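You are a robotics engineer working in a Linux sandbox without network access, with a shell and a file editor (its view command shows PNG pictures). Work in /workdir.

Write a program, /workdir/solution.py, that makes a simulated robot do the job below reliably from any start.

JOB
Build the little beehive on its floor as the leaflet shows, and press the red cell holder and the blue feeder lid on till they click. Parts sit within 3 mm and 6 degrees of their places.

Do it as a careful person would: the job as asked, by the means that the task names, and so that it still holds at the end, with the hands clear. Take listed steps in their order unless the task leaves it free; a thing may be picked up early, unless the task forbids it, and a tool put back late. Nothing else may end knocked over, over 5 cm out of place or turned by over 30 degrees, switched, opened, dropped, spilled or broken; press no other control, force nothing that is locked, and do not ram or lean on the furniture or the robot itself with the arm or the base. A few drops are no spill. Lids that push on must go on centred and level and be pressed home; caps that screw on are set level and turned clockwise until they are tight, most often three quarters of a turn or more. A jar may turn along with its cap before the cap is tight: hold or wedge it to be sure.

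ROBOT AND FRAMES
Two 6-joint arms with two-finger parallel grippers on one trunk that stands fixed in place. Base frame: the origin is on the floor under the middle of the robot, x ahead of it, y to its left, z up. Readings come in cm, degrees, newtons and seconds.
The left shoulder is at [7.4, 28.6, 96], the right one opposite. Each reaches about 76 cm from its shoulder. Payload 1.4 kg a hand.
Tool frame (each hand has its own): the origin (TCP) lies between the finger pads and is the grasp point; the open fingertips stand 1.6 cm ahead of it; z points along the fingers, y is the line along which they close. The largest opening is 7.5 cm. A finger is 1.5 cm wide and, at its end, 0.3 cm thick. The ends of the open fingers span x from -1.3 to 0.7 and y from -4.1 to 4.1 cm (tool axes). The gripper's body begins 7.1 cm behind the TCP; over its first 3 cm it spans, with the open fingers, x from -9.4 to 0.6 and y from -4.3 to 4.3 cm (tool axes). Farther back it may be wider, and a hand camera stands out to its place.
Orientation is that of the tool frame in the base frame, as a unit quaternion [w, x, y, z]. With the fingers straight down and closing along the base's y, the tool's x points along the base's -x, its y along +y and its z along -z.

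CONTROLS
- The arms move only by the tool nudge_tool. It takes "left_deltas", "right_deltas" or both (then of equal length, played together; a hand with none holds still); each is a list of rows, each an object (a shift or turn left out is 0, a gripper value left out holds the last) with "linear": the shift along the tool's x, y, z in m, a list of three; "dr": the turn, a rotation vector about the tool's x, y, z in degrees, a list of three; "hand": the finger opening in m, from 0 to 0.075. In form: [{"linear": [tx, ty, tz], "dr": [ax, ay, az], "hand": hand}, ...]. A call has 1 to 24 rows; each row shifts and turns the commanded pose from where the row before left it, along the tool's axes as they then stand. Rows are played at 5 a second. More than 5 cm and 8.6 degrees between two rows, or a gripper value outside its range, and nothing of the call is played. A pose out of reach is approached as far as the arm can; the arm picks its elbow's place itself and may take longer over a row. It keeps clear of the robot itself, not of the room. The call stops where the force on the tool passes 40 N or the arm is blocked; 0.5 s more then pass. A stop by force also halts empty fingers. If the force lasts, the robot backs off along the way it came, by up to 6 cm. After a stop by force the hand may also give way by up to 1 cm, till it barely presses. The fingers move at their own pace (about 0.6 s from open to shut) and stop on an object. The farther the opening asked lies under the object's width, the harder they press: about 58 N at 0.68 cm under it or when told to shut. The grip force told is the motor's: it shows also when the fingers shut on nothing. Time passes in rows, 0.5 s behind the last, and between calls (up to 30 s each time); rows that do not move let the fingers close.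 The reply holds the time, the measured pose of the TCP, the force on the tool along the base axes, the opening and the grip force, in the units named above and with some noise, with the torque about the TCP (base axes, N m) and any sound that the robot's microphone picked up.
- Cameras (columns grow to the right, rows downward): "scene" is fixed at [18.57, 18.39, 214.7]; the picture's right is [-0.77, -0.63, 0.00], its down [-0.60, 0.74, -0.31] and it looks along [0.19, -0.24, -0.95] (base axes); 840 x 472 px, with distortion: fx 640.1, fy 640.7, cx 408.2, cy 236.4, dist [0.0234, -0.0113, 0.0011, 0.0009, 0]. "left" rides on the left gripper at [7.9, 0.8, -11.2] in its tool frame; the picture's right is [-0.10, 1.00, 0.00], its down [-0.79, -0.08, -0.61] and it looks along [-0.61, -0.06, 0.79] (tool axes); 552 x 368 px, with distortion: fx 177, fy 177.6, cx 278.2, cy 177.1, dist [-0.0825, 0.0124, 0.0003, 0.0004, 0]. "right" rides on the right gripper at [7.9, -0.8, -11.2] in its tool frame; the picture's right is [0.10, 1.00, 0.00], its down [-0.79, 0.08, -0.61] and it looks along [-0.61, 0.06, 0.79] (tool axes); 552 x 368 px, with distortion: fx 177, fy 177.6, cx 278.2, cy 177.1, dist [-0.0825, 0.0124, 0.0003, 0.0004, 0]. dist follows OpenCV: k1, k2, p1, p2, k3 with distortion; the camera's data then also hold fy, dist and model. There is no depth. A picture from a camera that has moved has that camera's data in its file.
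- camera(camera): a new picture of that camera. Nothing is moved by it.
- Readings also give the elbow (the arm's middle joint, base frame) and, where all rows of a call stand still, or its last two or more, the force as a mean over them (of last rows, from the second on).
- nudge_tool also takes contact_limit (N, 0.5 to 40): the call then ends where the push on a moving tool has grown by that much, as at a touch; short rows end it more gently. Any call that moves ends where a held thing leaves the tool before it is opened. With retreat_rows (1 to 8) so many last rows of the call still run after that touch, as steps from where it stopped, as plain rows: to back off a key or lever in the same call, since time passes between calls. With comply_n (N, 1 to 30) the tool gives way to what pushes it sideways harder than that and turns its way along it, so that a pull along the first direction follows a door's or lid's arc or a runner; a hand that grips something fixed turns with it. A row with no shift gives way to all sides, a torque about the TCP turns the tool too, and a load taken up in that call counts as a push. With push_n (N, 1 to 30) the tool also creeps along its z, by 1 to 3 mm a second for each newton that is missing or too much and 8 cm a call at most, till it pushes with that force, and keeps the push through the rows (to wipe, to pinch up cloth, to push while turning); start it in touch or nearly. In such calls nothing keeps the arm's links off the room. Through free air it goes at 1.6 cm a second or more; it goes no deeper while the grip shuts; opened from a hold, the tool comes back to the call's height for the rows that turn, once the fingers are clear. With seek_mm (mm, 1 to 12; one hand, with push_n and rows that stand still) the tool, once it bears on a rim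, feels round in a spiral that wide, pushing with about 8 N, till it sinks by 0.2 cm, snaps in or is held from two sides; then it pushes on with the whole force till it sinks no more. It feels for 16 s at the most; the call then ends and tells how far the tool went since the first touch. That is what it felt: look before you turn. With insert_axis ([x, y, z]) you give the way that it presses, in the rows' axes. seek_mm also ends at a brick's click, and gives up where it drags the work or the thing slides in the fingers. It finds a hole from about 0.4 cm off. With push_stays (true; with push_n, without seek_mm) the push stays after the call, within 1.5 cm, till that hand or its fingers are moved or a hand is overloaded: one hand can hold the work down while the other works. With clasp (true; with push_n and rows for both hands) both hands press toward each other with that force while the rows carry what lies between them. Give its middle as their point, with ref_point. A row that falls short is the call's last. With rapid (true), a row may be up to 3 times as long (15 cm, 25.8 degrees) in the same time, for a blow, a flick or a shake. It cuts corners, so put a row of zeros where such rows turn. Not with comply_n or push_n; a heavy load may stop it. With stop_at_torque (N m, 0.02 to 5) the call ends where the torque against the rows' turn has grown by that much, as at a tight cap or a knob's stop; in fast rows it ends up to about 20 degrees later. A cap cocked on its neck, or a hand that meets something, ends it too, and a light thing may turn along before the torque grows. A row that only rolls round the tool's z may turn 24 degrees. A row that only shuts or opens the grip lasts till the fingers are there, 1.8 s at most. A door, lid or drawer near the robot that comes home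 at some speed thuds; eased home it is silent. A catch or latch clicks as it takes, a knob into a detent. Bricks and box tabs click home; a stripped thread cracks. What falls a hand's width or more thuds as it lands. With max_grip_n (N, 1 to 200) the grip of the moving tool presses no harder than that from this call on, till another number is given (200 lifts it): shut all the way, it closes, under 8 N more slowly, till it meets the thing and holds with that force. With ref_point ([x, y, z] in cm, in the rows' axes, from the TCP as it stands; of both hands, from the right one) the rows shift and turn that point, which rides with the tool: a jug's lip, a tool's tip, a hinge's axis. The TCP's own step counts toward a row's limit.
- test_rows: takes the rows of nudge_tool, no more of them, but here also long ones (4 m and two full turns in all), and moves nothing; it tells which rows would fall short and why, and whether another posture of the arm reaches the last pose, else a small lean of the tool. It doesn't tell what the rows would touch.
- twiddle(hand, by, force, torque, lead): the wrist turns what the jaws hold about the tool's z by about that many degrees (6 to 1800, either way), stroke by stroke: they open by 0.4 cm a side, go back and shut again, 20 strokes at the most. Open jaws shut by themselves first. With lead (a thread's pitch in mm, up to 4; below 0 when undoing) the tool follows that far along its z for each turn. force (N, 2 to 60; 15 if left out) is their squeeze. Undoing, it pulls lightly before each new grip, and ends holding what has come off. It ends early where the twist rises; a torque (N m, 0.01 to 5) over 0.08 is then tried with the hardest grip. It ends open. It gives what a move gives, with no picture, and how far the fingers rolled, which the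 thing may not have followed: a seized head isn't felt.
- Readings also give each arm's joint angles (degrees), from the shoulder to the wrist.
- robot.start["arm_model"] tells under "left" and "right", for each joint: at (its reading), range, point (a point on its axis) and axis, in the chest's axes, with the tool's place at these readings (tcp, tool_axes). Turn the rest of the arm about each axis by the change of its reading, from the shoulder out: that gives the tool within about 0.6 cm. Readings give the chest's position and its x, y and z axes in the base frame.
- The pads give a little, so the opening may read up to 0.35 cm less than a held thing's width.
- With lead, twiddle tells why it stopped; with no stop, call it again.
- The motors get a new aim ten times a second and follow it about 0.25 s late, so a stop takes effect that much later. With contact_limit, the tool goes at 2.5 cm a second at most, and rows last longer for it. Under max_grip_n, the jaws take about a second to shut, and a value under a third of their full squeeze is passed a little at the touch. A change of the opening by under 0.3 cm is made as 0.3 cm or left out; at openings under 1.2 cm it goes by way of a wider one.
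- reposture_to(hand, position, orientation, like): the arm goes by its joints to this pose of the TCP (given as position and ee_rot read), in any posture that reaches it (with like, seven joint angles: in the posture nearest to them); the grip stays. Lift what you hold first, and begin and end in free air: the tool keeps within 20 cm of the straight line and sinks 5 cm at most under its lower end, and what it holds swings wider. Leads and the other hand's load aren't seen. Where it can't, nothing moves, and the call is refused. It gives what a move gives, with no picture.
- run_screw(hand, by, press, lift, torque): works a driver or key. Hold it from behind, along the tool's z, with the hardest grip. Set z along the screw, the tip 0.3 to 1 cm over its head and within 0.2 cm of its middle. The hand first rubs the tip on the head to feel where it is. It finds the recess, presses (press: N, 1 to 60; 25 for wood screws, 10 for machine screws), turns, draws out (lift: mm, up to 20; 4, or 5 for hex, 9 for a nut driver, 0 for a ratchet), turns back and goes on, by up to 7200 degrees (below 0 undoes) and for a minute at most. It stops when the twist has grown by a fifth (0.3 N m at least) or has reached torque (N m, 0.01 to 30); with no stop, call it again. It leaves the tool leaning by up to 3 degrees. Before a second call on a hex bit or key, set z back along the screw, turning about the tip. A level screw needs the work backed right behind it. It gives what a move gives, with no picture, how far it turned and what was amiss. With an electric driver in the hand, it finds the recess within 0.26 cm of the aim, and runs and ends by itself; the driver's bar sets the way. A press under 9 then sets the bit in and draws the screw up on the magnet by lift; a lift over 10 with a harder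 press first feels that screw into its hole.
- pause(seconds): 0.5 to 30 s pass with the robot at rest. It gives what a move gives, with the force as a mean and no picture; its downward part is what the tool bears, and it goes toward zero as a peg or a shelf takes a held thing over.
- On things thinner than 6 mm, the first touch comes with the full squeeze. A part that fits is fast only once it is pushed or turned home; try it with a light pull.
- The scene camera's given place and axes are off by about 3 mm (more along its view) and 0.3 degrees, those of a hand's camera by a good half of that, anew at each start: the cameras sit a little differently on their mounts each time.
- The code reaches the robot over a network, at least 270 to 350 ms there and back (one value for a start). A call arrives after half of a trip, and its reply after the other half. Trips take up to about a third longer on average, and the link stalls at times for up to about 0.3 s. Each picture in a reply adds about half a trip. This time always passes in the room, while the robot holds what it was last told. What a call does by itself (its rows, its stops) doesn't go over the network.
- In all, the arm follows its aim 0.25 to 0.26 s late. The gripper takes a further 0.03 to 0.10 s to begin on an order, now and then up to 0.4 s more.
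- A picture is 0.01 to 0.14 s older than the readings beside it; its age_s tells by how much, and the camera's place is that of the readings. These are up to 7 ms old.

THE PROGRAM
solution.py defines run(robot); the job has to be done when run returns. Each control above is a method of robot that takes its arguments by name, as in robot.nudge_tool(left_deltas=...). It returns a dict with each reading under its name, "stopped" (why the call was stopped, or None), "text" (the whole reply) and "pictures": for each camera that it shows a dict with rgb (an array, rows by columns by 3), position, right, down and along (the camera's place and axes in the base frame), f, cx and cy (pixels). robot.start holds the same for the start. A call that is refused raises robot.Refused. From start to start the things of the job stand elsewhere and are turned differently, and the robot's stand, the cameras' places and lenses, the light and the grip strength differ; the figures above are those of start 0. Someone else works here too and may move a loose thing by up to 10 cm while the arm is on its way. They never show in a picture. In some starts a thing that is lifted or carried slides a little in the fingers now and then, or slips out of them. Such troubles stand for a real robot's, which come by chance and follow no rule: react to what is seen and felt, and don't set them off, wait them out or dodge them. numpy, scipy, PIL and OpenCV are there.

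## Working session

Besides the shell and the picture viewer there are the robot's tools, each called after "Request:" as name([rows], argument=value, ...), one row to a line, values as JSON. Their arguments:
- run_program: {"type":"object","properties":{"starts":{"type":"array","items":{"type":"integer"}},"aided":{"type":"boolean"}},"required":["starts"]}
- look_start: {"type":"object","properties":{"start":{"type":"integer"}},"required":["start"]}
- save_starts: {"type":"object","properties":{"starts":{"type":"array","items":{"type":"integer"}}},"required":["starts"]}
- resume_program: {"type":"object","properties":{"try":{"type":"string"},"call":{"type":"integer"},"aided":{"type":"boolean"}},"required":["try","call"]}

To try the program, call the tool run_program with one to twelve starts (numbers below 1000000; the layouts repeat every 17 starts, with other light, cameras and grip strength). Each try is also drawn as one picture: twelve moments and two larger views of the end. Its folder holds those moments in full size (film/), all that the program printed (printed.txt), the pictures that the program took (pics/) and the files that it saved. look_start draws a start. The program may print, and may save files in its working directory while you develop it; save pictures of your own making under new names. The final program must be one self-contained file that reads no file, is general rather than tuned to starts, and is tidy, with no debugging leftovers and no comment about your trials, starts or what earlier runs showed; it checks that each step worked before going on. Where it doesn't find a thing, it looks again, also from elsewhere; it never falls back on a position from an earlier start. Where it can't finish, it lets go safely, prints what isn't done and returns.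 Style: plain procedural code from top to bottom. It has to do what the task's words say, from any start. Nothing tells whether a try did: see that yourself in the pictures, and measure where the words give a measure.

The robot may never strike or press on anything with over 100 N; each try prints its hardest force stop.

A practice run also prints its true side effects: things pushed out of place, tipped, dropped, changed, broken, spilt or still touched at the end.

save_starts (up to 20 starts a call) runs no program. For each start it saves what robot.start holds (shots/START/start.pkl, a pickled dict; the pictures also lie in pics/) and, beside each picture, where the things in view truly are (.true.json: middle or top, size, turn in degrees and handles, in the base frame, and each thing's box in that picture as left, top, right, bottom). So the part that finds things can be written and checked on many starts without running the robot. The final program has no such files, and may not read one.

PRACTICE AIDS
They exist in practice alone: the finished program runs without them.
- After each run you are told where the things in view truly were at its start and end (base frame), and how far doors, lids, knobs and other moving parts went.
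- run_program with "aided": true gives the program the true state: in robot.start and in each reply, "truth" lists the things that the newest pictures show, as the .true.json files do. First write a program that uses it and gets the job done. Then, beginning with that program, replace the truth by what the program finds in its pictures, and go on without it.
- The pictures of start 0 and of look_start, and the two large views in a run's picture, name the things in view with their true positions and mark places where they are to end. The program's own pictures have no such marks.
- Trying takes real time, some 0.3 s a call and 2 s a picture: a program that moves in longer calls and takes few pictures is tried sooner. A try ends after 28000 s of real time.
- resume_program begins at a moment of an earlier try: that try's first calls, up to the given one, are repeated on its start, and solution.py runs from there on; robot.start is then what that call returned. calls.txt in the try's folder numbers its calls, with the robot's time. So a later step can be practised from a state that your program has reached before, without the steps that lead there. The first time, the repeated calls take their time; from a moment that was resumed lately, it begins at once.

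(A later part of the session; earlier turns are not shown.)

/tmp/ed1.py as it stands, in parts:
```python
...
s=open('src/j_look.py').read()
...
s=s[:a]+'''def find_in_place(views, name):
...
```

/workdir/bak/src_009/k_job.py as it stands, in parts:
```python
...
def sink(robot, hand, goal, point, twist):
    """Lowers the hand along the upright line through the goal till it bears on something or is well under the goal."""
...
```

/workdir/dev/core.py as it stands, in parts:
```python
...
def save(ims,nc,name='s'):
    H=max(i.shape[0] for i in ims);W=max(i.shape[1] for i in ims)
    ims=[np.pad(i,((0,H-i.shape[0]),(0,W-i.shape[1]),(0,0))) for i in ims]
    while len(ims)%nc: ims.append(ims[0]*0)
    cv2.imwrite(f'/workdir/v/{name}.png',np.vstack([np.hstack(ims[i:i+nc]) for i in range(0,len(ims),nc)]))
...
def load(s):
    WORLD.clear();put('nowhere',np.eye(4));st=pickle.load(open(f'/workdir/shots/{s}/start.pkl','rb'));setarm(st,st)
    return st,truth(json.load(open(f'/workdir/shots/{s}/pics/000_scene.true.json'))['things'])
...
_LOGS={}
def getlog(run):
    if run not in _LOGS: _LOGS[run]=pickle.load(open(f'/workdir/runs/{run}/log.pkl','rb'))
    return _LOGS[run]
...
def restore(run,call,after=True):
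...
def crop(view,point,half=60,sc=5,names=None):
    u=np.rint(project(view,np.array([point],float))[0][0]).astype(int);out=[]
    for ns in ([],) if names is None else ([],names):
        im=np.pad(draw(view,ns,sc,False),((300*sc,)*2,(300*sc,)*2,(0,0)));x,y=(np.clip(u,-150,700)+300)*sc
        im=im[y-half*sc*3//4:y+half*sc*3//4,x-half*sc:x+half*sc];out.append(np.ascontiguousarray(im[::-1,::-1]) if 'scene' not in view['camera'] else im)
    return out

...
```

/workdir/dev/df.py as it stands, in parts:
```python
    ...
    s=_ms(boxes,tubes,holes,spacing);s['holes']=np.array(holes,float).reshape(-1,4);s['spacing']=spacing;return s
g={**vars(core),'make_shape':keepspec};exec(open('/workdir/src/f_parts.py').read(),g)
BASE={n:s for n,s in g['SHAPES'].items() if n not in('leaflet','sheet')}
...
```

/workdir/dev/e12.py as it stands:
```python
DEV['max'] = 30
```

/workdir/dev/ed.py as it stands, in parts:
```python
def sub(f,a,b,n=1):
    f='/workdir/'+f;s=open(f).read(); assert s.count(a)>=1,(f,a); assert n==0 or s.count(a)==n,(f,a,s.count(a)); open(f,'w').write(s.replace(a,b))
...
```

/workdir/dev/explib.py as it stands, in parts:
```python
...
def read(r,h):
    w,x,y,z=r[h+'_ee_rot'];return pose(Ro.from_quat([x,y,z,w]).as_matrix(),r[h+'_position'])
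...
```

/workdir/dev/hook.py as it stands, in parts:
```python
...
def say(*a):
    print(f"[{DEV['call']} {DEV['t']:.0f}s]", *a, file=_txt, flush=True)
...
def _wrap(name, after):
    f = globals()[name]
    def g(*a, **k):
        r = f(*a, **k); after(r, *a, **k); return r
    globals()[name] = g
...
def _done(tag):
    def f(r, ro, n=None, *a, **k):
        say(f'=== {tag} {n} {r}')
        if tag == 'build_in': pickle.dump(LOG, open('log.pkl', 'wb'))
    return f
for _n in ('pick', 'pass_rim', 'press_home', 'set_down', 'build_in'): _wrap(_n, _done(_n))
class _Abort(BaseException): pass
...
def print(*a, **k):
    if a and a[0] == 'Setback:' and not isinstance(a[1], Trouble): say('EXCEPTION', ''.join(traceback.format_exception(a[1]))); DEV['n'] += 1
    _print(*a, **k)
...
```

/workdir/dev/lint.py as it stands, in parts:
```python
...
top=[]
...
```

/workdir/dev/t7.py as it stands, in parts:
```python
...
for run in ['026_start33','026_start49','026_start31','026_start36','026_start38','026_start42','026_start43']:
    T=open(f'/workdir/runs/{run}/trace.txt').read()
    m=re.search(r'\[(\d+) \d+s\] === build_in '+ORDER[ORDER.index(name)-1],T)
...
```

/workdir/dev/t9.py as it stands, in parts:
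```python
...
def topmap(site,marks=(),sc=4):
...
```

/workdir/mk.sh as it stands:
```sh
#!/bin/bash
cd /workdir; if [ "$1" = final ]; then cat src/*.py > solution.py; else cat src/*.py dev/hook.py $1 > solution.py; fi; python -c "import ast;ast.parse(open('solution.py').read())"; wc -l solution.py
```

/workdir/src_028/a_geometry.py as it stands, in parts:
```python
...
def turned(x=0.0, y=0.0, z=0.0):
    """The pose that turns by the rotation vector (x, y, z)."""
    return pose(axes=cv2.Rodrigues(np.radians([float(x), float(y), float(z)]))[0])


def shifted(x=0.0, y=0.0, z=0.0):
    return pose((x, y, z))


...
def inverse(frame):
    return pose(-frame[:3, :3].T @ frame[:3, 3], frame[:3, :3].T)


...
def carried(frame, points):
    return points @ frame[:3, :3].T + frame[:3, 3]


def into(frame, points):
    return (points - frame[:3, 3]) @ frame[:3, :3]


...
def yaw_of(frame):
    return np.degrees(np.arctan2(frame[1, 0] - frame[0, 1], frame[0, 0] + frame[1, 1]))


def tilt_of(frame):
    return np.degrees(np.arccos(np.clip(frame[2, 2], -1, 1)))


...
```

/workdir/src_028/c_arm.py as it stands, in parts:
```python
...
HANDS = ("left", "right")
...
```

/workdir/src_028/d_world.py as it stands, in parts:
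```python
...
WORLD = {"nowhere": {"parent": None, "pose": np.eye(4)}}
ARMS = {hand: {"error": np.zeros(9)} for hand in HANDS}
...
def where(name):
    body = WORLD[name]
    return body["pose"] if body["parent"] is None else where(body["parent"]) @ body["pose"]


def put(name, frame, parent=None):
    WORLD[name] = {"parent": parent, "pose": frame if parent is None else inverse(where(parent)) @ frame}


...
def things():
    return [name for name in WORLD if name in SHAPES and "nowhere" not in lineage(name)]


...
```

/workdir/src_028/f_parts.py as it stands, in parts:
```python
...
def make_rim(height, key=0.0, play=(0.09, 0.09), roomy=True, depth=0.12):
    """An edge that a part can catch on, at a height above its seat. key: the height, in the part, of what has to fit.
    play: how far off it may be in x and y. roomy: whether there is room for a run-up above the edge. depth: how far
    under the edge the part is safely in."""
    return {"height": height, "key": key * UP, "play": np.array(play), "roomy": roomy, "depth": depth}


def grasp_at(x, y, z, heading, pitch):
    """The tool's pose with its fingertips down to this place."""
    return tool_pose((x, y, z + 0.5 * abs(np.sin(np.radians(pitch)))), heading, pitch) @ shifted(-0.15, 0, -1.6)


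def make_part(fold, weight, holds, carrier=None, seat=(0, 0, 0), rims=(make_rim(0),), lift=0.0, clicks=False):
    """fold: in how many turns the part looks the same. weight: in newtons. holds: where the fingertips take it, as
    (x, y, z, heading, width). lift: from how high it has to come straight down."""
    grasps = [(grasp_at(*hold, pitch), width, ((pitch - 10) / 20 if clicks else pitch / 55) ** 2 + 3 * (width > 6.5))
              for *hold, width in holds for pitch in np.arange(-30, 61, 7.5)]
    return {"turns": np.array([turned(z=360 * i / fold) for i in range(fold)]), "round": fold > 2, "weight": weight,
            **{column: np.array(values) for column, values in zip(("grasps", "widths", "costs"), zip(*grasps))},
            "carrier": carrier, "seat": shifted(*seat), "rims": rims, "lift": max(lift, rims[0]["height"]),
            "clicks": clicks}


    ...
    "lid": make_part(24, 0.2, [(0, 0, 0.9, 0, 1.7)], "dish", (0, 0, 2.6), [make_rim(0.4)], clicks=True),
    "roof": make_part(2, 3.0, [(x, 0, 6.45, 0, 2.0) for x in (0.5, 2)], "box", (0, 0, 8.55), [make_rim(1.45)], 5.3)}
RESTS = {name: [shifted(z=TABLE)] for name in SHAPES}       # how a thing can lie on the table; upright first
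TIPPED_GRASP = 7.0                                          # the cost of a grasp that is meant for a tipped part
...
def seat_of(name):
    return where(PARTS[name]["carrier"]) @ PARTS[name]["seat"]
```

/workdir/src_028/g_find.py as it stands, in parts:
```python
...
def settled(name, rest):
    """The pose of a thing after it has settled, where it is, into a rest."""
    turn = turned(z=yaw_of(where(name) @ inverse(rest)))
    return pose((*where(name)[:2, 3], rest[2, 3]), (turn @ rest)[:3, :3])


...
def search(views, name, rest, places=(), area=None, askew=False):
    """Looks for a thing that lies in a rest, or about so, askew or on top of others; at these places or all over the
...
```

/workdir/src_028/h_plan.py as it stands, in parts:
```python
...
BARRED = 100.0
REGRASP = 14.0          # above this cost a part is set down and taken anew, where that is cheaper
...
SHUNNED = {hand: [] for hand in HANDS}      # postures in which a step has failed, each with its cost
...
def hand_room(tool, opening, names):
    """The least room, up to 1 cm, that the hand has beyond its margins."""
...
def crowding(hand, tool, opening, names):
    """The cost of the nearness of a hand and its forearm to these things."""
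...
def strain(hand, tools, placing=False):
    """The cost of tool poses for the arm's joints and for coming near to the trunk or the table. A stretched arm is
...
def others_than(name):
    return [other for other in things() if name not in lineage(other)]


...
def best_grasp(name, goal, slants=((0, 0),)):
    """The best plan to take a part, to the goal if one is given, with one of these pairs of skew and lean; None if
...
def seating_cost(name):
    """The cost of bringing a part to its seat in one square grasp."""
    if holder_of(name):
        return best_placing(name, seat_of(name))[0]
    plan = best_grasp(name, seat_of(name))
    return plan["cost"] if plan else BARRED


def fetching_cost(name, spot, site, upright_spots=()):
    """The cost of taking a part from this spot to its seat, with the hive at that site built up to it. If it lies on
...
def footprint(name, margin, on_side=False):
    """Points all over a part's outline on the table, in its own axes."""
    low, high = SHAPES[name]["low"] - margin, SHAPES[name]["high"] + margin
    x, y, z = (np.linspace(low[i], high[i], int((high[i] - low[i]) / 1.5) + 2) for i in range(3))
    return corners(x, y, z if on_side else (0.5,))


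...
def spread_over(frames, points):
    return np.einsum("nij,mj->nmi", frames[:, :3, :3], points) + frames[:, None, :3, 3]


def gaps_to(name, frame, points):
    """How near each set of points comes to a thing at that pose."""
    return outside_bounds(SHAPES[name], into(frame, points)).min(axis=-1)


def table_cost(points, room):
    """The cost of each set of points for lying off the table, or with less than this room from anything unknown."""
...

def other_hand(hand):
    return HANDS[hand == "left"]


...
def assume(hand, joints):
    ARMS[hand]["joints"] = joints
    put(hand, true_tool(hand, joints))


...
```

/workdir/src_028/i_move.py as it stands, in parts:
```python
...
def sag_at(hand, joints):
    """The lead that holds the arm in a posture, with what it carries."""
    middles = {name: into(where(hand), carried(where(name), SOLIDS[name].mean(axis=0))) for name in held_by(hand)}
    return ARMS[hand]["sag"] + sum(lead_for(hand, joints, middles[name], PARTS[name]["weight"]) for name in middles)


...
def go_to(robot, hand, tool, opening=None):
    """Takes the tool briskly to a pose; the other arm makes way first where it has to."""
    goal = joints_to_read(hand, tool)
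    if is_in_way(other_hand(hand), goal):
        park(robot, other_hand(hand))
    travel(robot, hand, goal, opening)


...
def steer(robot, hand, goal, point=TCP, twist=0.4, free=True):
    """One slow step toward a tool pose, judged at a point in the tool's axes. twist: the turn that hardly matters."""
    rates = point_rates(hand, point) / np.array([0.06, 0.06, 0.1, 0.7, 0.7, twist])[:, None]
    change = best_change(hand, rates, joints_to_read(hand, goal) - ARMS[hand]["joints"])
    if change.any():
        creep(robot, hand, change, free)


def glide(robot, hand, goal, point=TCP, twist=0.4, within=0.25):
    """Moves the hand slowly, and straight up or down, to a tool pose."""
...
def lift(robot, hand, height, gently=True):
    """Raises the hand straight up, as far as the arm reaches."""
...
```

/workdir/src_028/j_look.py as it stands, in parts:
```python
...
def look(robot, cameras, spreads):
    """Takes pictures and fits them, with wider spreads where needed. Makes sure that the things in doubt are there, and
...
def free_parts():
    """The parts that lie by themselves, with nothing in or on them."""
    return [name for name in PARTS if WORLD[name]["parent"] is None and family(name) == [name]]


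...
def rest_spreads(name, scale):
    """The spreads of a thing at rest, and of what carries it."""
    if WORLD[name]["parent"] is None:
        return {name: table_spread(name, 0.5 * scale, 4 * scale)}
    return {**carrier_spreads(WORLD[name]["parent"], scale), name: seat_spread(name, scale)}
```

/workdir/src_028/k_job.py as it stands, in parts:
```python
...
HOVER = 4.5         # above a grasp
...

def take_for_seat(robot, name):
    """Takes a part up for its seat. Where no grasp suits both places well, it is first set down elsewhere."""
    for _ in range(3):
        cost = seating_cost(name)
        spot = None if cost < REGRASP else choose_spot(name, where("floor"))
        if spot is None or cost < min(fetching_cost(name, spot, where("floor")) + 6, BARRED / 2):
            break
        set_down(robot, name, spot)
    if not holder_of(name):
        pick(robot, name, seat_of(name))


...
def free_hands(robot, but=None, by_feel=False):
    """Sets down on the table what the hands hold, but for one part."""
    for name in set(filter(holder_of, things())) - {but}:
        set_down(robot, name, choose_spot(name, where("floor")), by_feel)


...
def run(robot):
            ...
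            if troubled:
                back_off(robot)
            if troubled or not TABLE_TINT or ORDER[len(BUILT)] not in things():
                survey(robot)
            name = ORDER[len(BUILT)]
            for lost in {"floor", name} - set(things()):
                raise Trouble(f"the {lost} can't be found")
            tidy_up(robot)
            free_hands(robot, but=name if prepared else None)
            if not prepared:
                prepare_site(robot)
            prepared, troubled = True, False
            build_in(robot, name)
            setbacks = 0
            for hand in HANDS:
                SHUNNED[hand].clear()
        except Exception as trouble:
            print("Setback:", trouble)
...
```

```bash
cd /workdir && cat > /tmp/e.py <<'E'
import sys; sys.path.insert(0,'dev')
from ed import sub
sub('src/f_parts.py','''rims=(make_rim(0),), lift=0.0, clicks=False):
    """fold: in how many turns the part looks the same. weight: in newtons. holds: where the fingertips take it, as
    (x, y, z, heading, width). lift: from how high it has to come straight down."""
    grasps = [(grasp_at(*hold, pitch), width, ((pitch - 10) / 20 if clicks else pitch / 55) ** 2 + 3 * (width > 6.5))
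              for *hold, width in holds for pitch in np.arange(-30, 61, 7.5)]
''','''rims=(make_rim(0),), lift=0.0, clicks=False, flat=90):
    """fold: in how many turns the part looks the same. weight: in newtons. holds: where the fingertips take it, as
    (x, y, z, heading, width). lift: from how high it has to come straight down. flat: the pitch from which on the
    hand's camera sees it too nearly edge-on."""
    grasps = [(grasp_at(*hold, pitch), width,
               ((pitch - 10) / 20 if clicks else pitch / 55) ** 2 + 3 * (width > 6.5) + max(pitch - flat, 0))
              for *hold, width in holds for pitch in np.arange(-30, 61, 7.5)]
''')
sub('src/f_parts.py','''"box", (0, 0, 8.55), [make_rim(1.45)], 5.3)}
''','''"box", (0, 0, 8.55), [make_rim(1.45)], 5.3,
                      flat=45)}
HOOKS = [turned(z=turn) @ grasp_at(0, 1.35 + 1.4 * np.tan(np.radians(pitch)), 6.35, 90, pitch)
         for turn in (0, 180) for pitch in np.arange(15, 53, 7.5)]      # the fingers down behind the roof's handle
HOOK_OPENING = 4.0
''')
sub('src/h_plan.py','''def other_hand(hand):
''','''def plan_pull():
    """The hand, the hook and the roof's poses on the way with which the roof is best pulled nearer across the table.
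    None unless that makes it easier to take."""
    best, others = (min(seating_cost("roof"), BARRED / 2) - 2, None), others_than("roof")
    for hand, hook, steps in itertools.product(HANDS, HOOKS, range(3, 7)):
        way = np.array([where("roof") @ shifted(y=-2.5 * step * np.sign(hook[1, 3])) for step in range(steps + 1)])
        cost = strain(hand, np.vstack([way, shifted(z=2.5) @ way]) @ hook).max()
        if cost < BARRED:
            points = spread_over(way[1:], footprint("roof", 0.3))
            gap = min(gaps_to(other, where(other), points).min() for other in others)
            cost = cost / 5 + 4 * hook[1, 2] ** 2 + steps / 5 + table_cost(points, 4).max() + BARRED * (gap < 1.5)
        if cost < best[0]:
            cost += max(crowding(hand, tool, HOOK_OPENING, others) for tool in way @ hook)
            cost += fetching_cost("roof", way[-1], where("floor"))
            best = min(best, (cost, (hand, hook, way)), key=lambda pair: pair[0])
    return best[1]


def other_hand(hand):
''')
sub('src/k_job.py','''def take_for_seat(robot, name):
    """Takes a part up for its seat. Where no grasp suits both places well, it is first set down elsewhere."""
    for _ in range(3):
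        cost = seating_cost(name)
''','''def pull_roof(robot, hand, hook, way):
    """Hooks the open fingers behind the roof's handle and pulls it across the table, through these poses."""
    go_to(robot, hand, shifted(z=HOVER) @ way[1] @ hook, HOOK_OPENING)
    look(robot, [hand], rest_spreads("roof", 1))
    way = where("roof") @ inverse(way[0]) @ way
    glide(robot, hand, shifted(z=2.2) @ way[0] @ hook, twist=0.7)
    look(robot, [hand], rest_spreads("roof", 0.3))
    sink(robot, hand, shifted(z=-0.2) @ way[0] @ hook, twist=0.7)
    for frame in way[1:]:
        steer(robot, hand, shifted(z=-0.6) @ frame @ hook, twist=0.7, free=False)
    put("roof", settled("roof", where(hand) @ inverse(hook)))
    lift(robot, hand, HOVER)
    look(robot, [hand], rest_spreads("roof", 2))


def take_for_seat(robot, name):
    """Takes a part up for its seat. Where no grasp suits both places well, it is first brought elsewhere."""
    if name == "roof" and name in free_parts() and seating_cost(name) > REGRASP:
        pull = plan_pull()
        if pull:
            pull_roof(robot, *pull)
    for _ in range(3):
        cost = seating_cost(name)
''')
sub('src/k_job.py','''            free_hands(robot, but=name if prepared else None)
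''','''            free_hands(robot, but=name if prepared and setbacks < 3 else None, by_feel=setbacks > 3)
''')
E
python /tmp/e.py && grep -n "def settled" -A12 src/*.py | cut -c1-150; cd dev && export OMP_NUM_THREADS=1 OPENBLAS_NUM_THREADS=1 && cat > t13.py <<'E'
from core import *
from t9 import topmap
import os,re
ims=[]
for run in sorted(os.listdir('/workdir/runs')):
    if not re.match('02[5-7]',run) or not os.path.exists(f'/workdir/runs/{run}/log.pkl'): continue
    m=re.search(r'\[(\d+) \d+s\] === build_in lid',open(f'/workdir/runs/{run}/trace.txt').read())
    if not m: continue
    try: V,e=restore(run,int(m[1])+1,False)
    except StopIteration: continue
    if 'roof' not in things(): continue
    for h in HANDS: SHUNNED[h].clear()
    c=seating_cost('roof');g=best_grasp('roof',seat_of('roof'));s=int(run.split('start')[1])
    out=f"{run} L{s%17} cost {c:.1f} pitch {180-tilt_of(g['grasp']) if g else -1:.0f}"
    if c>10:
        t=time.time();p=plan_pull();t=time.time()-t
        if p:
            h,hook,way=p;now=dict(WORLD);put('roof',way[-1]);g=best_grasp('roof',seat_of('roof'));WORLD.update(now)
            out+=f" pull {h} p{180-tilt_of(hook):.0f} {2.5*len(way)-2.5}cm then {g['hand']} {g['cost']:.1f} p{180-tilt_of(g['grasp']):.0f} hover {strain(h,shifted(z=HOVER)@way[1]@hook):.0f} {t:.1f}s"
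        else: out+=' no pull'
        ims.append(topmap(where('floor'),[('roof',p[2][-1])] if p else [],3))
    print(out,flush=True);_LOGS=core._LOGS.clear() if False else None
save(ims,4)
E
python t13.py
```

```text
src/g_find.py:224:def settled(name, rest):
src/g_find.py-225-    """The pose of a thing after it has settled, where it is, into a rest."""
src/g_find.py-226-    turn = turned(z=yaw_of(where(name) @ inverse(rest)))
src/g_find.py-227-    return pose((*where(name)[:2, 3], rest[2, 3]), (turn @ rest)[:3, :3])
src/g_find.py-228-
src/g_find.py-229-
src/g_find.py-230-def table_spread(name, shift, turn, askew=False):
src/g_find.py-231-    """The spread of a thing that nothing carries. If it lies in a rest it stays so, unless it may lie askew."""
src/g_find.py-232-    if askew or min(off_rest(name, rest) for rest in RESTS[name]) > 0.1:
src/g_find.py-233-        spread = np.repeat([shift, turn], 3).astype(float)
src/g_find.py-234-    else:
src/g_find.py-235-        spread = np.r_[shift * (1 - where(name)[2, :3] ** 2), turn * where(name)[2, :3] ** 2]
src/g_find.py-236-    spread[5] *= not is_round(name)
025_start17 L0 cost 3.6 pitch 45
025_start24 L7 cost 3.1 pitch 45
025_start26 L9 cost 3.5 pitch 38
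025_start30 L13 cost 2.5 pitch 38
025_start31 L14 cost 1.7 pitch 22
025_start37 L3 cost 1.6 pitch 30
025_start49 L15 cost 100.0 pitch -1 pull left p45 15.0cm then left 4.8 p45 hover 0 0.2s
026_start31 L14 cost 1.7 pitch 22
026_start33 L16 cost 1.8 pitch 38
026_start36 L2 cost 100.0 pitch -1 pull left p30 7.5cm then left 1.5 p38 hover 0 0.3s
026_start38 L4 cost 2.8 pitch 45
026_start42 L8 cost 100.0 pitch -1 no pull
026_start43 L9 cost 3.7 pitch 38
026_start49 L15 cost 100.0 pitch -1 pull left p45 15.0cm then left 5.0 p45 hover 0 0.2s
027_start22 L5 cost 2.2 pitch 30
027_start36 L2 cost 29.9 pitch 60 pull left p30 7.5cm then left 1.6 p38 hover 0 0.3s
027_start44 L10 cost 2.3 pitch 30
027_start46 L12 cost 1.9 pitch 45
027_start48 L14 cost 1.7 pitch 30
027_start50 L16 cost 3.1 pitch 45
027_start51 L0 cost 5.6 pitch 45
027_start52 L1 cost 3.5 pitch 45
027_start54 L3 cost 1.6 pitch 30
027_start58 L7 cost 3.1 pitch 45
```

```bash
cd /workdir/dev && export OMP_NUM_THREADS=1 OPENBLAS_NUM_THREADS=1 && cat > t14.py <<'E'
from core import *
V,e=restore('026_start42',822,False);others=others_than('roof');print(ARMS['left']['error'])
for hook in HOOKS:
  for steps in (4,5,6,7):
    hand='left'
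    way = np.array([where("roof") @ shifted(y=-2.5 * step * np.sign(hook[1, 3])) for step in range(steps + 1)])
    cost = strain(hand, np.vstack([way, shifted(z=2.5) @ way]) @ hook).max()
    if cost<BARRED:
        points = spread_over(way[1:], footprint("roof", 0.3))
        print(f'{180-tilt_of(hook):.0f}',steps,f'{cost:.1f}',table_cost(points,4),[round(crowding(hand,t,4,others),1) for t in way@hook],fetching_cost('roof',way[-1],where('floor')))
E
python t14.py; ls -d ../runs/*_start{11,28,45,79,113,130}
```

```text
[-0.07 -0.39 -0.44 -2.35  0.01  2.03 -1.73  0.11  0.49]
45 4 1.2 [0. 0. 0. 0.] [0.0, 0.0, 0.0, 0.0, 0.0] 100.0
45 5 1.2 [0. 0. 0. 0. 0.] [0.0, 0.0, 0.0, 0.0, 0.0, 0.0] 100.0
45 6 1.2 [0. 0. 0. 0. 0. 0.] [0.0, 0.0, 0.0, 0.0, 0.0, 0.0, 0.0] 100.0
45 7 1.2 [0. 0. 0. 0. 0. 0. 0.] [0.0, 0.0, 0.0, 0.0, 0.0, 0.0, 0.0, 0.0] 6.579046706278461
52 4 0.2 [0. 0. 0. 0.] [0.0, 0.0, 0.0, 0.0, 0.0] 100.0
52 5 0.2 [0. 0. 0. 0. 0.] [0.0, 0.0, 0.0, 0.0, 0.0, 0.0] 100.0
52 6 0.2 [0. 0. 0. 0. 0. 0.] [0.0, 0.0, 0.0, 0.0, 0.0, 0.0, 0.0] 100.0
52 7 0.2 [0. 0. 0. 0. 0. 0. 0.] [0.0, 0.0, 0.0, 0.0, 0.0, 0.0, 0.0, 0.0] 6.579046706278461
../runs/008_start11
../runs/014_start11
../runs/016_start11
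../runs/017_start45
../runs/020_start28ls: cannot access '../runs/*_start79': No such file or directory
ls: cannot access '../runs/*_start113': No such file or directory
ls: cannot access '../runs/*_start130': No such file or directory
```

```bash
cd /workdir && cat > /tmp/e.py <<'E'
import sys; sys.path.insert(0,'dev')
from ed import sub
sub('src/h_plan.py','HOOKS, range(3, 7))','HOOKS, range(3, 10))')
sub('src/k_job.py','''    if name == "roof" and name in free_parts() and seating_cost(name) > REGRASP:
        pull = plan_pull()
        if pull:
            pull_roof(robot, *pull)
    for _ in range(3):
        cost = seating_cost(name)
''','''    for _ in range(3):
        cost = seating_cost(name)
        pull = cost > REGRASP and name == "roof" and name in free_parts() and plan_pull()
        if pull:
            pull_roof(robot, *pull)
            continue
''')
E
python /tmp/e.py; python - <<'E'
from PIL import Image, ImageDraw
import glob,os,json,numpy as np
R='runs/028_start203/pics/'
num=lambda f:int(os.path.basename(f).split('_')[0])
fs=sorted(glob.glob(R+'*.png'),key=num)
print([num(f) for f in fs if 'scene' in f])
for f in fs:
    if 'scene' in f or not 130<num(f)<330: continue
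    j=json.load(open(f[:-4]+'.json'));print(num(f),os.path.basename(f).split('_')[1][0],*[round(v) for v in j['position']],end=' | ')
E
```

```text
[0, 6, 9, 18, 348, 450, 562]
134 l 39 28 85 | 145 l 40 28 84 | 148 r 53 -5 95 | 151 r 52 -5 92 | 157 r 52 -5 92 | 162 r 35 -15 94 | 171 r 36 -15 95 | 174 l 48 30 87 | 177 l 48 30 84 | 183 l 48 30 86 | 192 l 40 8 88 | 193 r 39 -32 95 | 196 l 40 7 84 | 197 r 39 -32 95 | 202 l 40 7 84 | 203 r 39 -32 95 | 205 l 40 7 83 | 206 r 39 -32 95 | 211 l 40 7 87 | 212 r 39 -32 95 | 217 r 32 -23 94 | 219 r 32 -24 91 | 224 r 32 -24 93 | 232 l 33 16 94 | 233 r 44 -6 94 | 237 l 33 16 94 | 238 r 44 -5 93 | 242 l 33 16 94 | 243 r 44 -5 93 | 245 l 33 16 94 | 246 r 44 -5 92 | 248 l 33 16 94 | 249 r 44 -5 92 | 251 l 33 16 94 | 253 r 44 -5 92 | 255 l 33 16 94 | 256 r 44 -5 91 | 258 l 33 16 94 | 259 r 44 -5 91 | 261 l 33 16 94 | 262 r 44 -5 92 | 265 l 33 16 94 | 266 r 44 -5 92 | 268 l 33 16 94 | 269 r 44 -5 91 | 271 l 33 16 94 | 273 r 44 -5 91 | 275 l 33 16 94 | 276 r 44 -5 92 | 278 l 33 16 94 | 279 r 44 -5 92 | 281 l 33 16 94 | 282 r 44 -5 91 | 284 l 33 16 94 | 285 r 44 -5 91 | 287 l 33 16 94 | 288 r 44 -5 92 | 293 l 33 16 94 | 294 r 44 -5 92 | 299 l 33 16 94 | 300 r 44 -5 92 | 305 l 33 16 94 | 306 r 44 -5 92 | 308 l 33 16 94 | 309 r 44 -5 91 | 312 l 33 16 94 | 313 r 44 -5 91 | 315 l 33 16 94 | 316 r 44 -5 92 | 321 l 33 16 94 | 322 r 44 -5 92 | 327 l 33 16 94 | 328 r 44 -5 92 | 329 l 33 16 94 | 
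```

```bash
cd /workdir && python - <<'E'
from PIL import Image, ImageDraw
import glob,os,json,numpy as np
R='runs/028_start203/pics/'
num=lambda f:int(os.path.basename(f).split('_')[0])
fs=sorted(glob.glob(R+'*_right.png'),key=num)
print([(num(f),round(json.load(open(f[:-4]+'.json'))['position'][2],1)) for f in fs if 330<num(f)<640])
want=[f for f in fs if num(f) in (243,249,256,259,273,285,313)]+[f for f in fs if 400<num(f)<445][::5][:2]+[f for f in fs if 570<num(f)<620][::3][:3]
out=Image.new('RGB',(320*4,240*3))
for i,f in enumerate(want[:12]):
    im=Image.open(f).rotate(180).crop((196,130,356,250)).resize((320,240),Image.BICUBIC)
    ImageDraw.Draw(im).text((4,4),str(num(f)),fill='yellow')
    out.paste(im,(i%4*320,i//4*240))
out.save('v/s.png')
E
```

```text
[(334, 91.1), (337, 91.1), (350, 112.5), (357, 94.1), (360, 93.2), (366, 93.0), (369, 92.7), (372, 92.0), (376, 91.6), (379, 91.3), (382, 91.3), (385, 92.0), (390, 92.0), (393, 91.2), (396, 91.2), (399, 91.8), (402, 91.7), (405, 91.3), (408, 91.2), (411, 91.9), (416, 91.9), (420, 91.9), (423, 91.2), (426, 91.2), (429, 91.9), (432, 91.9), (435, 91.3), (438, 91.3), (452, 112.5), (460, 94.3), (463, 93.2), (467, 93.0), (470, 93.0), (474, 92.0), (477, 91.6), (480, 91.3), (483, 91.3), (486, 91.9), (489, 91.9), (492, 91.9), (494, 91.9), (497, 91.3), (500, 91.3), (503, 91.8), (509, 91.8), (512, 91.8), (515, 91.3), (518, 91.3), (521, 91.8), (526, 91.8), (529, 91.3), (532, 91.3), (535, 92.1), (541, 91.8), (544, 91.8), (547, 91.3), (550, 91.3), (564, 112.6), (568, 93.0), (575, 93.8), (579, 87.9), (585, 84.8), (590, 86.1), (598, 89.9), (602, 87.0), (605, 87.0), (608, 87.0), (612, 86.2), (618, 85.9), (621, 85.3), (627, 89.6), (630, 91.6), (634, 88.5), (638, 89.3)]
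```

View /workdir/v/s.png

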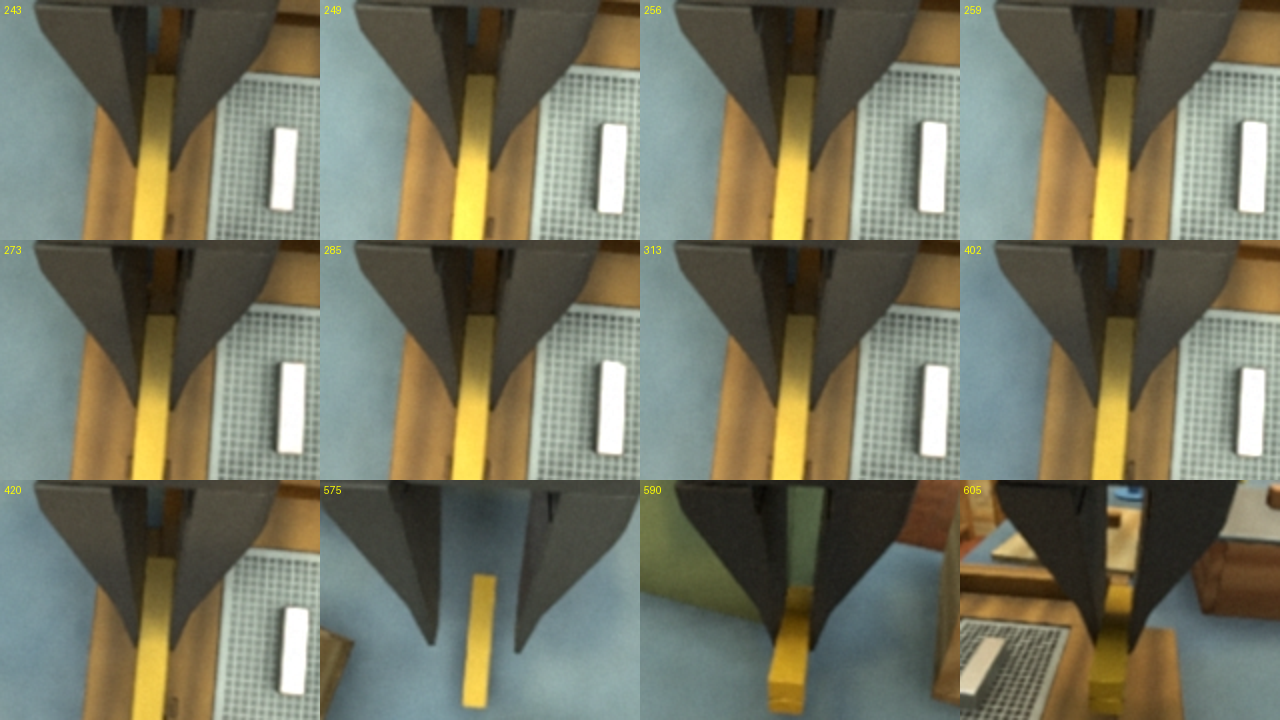

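```bash
cd /workdir && ./mk.sh final && python dev/lint.py; sed -i "s/for _n in ('pick', /for _n in ('pull_roof', 'pick', /" dev/hook.py && sed -i "s/say(f'=== {tag} {n} {r}')/say(f'=== {tag} {n} {r}', where('roof')[:3, 3] if tag == 'pull_roof' else '')/" dev/hook.py && cat >> dev/hook.py <<'E'
_wrap('plan_pull', lambda r: say('pullplan', r and (r[0], f'pitch {180 - tilt_of(r[1]):.0f}', r[2][0][:3, 3], r[2][-1][:3, 3])))
E
cd dev && export OMP_NUM_THREADS=1 OPENBLAS_NUM_THREADS=1 && cat > t15.py <<'E'
from core import *
import core
# dry run of the pull with an ideal arm
V,e=restore('026_start42',822,False)
for h in HANDS: SHUNNED[h].clear()
p=plan_pull();print(p[0],180-tilt_of(p[1]),p[2][:,:2,3].tolist()[::len(p[2])-1])
def play(robot,hand,commands,opening=None):
    c=np.array(commands[-1]);ARMS[hand]['command']=c;assume(hand,c-sag_at(hand,c))
    if opening is not None: ARMS[hand]['opening']=opening
    print('  at',where(hand)[:3,3],'room',round(hand_room(where(hand),4,others_than('roof')),2), 'tip',into(where('roof'),carried(where(hand),np.array([.65,2,1.6]))));return {}
def look(*a): print('look',where('roof')[:3,3],yaw_of(where('roof')));return 1
class R:
    def test_rows(s,**k): return {'text':''}
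core.play=play;core.look=look
pull_roof(R(),*p);print(seating_cost('roof'))
E
python t15.py; cd ..; ./mk.sh dev/e12.py; rm -rf src_029; cp -r src src_029
```

```text
2399 solution.py
unused top []
long []
left 45.0 [[66.80274664807966, 24.154798397849365], [46.90679421958632, 26.192217589403135]]
  at [66.03 24.23 86.44] room 1.0 tip [ 2.    0.1  10.85]
look [66.8  24.15 74.  ] 84.15308114530016
  at [68.53 24.   84.15] room 1.0 tip [ 2.02 -2.42  8.56]
look [66.8  24.15 74.  ] 84.15308114530016
  at [68.52 24.   83.45] room 1.0 tip [ 2.02 -2.4   7.86]
  at [68.53 24.   82.74] room 1.0 tip [ 2.02 -2.4   7.15]
  at [68.54 24.   82.03] room 1.0 tip [ 2.02 -2.4   6.44]
  at [68.55 24.   81.32] room 1.0 tip [ 2.02 -2.41  5.72]
  at [66.1  24.23 81.33] room 1.0 tip [2.   0.04 5.74]
  at [63.57 24.47 81.33] room 1.0 tip [1.98 2.59 5.74]
  at [61.07 24.7  81.34] room 1.0 tip [1.96 5.1  5.75]
  at [58.58 24.96 81.34] room 1.0 tip [1.97 7.59 5.76]
  at [56.08 25.2  81.34] room 1.0 tip [ 1.95 10.09  5.76]
  at [53.59 25.43 81.34] room 1.0 tip [ 1.93 12.59  5.76]
  at [51.11 25.76 81.34] room 1.0 tip [ 2.01 15.11  5.76]
  at [48.62 25.99 81.34] room 1.0 tip [ 1.98 17.61  5.76]
  at [48.61 25.99 82.33] room 1.0 tip [ 2.03 17.62  7.33]
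  at [48.63 25.99 85.83] room 1.0 tip [ 2.05 17.62 10.82]
look [66.8  24.15 73.4 ] 84.15308150454142
100.0
2495 solution.py
```

```bash
cd /workdir && cat > /tmp/e.py <<'E'
import sys; sys.path.insert(0,'dev')
from ed import sub
sub('src/h_plan.py','''    """The hand, the hook and the roof's poses on the way with which the roof is best pulled nearer across the table.
    None unless that makes it easier to take."""''','''    """The hand, the hook and the shifts, in the roof's axes, with which the roof is best pulled nearer across the
    table. None unless that makes it easier to take."""''')
sub('src/h_plan.py','''        way = np.array([where("roof") @ shifted(y=-2.5 * step * np.sign(hook[1, 3])) for step in range(steps + 1)])
''','''        shifts = np.array([shifted(y=-2.5 * step * np.sign(hook[1, 3])) for step in range(steps + 1)])
        way = where("roof") @ shifts
''')
sub('src/h_plan.py','(cost, (hand, hook, way))','(cost, (hand, hook, shifts))')
sub('src/k_job.py','''def pull_roof(robot, hand, hook, way):
    """Hooks the open fingers behind the roof's handle and pulls it across the table, through these poses."""
    go_to(robot, hand, shifted(z=HOVER) @ way[1] @ hook, HOOK_OPENING)
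    look(robot, [hand], rest_spreads("roof", 1))
    way = where("roof") @ inverse(way[0]) @ way
    glide(robot, hand, shifted(z=2.2) @ way[0] @ hook, twist=0.7)
    look(robot, [hand], rest_spreads("roof", 0.3))
    sink(robot, hand, shifted(z=-0.2) @ way[0] @ hook, twist=0.7)
    for frame in way[1:]:
        steer(robot, hand, shifted(z=-0.6) @ frame @ hook, twist=0.7, free=False)
    put("roof", settled("roof", where(hand) @ inverse(hook)))
''','''def pull_roof(robot, hand, hook, shifts):
    """Hooks the open fingers behind the roof's handle and pulls it across the table, bearing lightly on its top."""
    go_to(robot, hand, shifted(z=HOVER) @ where("roof") @ shifts[1] @ hook, HOOK_OPENING)
    look(robot, [hand], rest_spreads("roof", 1))
    glide(robot, hand, shifted(z=2.5) @ where("roof") @ hook, twist=0.7, within=0.4)
    look(robot, [hand], rest_spreads("roof", 0.3))
    sink(robot, hand, shifted(z=-0.2) @ where("roof") @ hook, twist=0.7)
    for frame in where("roof") @ shifts[1:]:
        steer(robot, hand, shifted(z=-0.6) @ frame @ hook, twist=0.7, free=False)
        put("roof", frame)
''')
E
python /tmp/e.py; ./mk.sh final && python dev/lint.py; sed -i "s/r\[2\]\[0\]\[:3, 3\], r\[2\]\[-1\]\[:3, 3\]/where('roof')[:3, 3], (where('roof') @ r[2][-1])[:3, 3]/" dev/hook.py; cd dev;  export OMP_NUM_THREADS=1 OPENBLAS_NUM_THREADS=1; python t15.py | tail -5; cd ..; ./mk.sh dev/e12.py; rm -rf src_029; cp -r src src_029
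```

```text
2399 solution.py
unused top []
long []
  at [48.62 25.99 81.34] room 1.0 tip [1.98 0.11 5.76]
  at [48.61 25.99 82.33] room 1.0 tip [ 1.98 -2.39  6.76]
  at [48.63 25.99 85.83] room 1.0 tip [ 1.98 -2.4  10.26]
look [46.91 26.19 74.  ] 84.15308114530016
5.42485434383711
2495 solution.py
```

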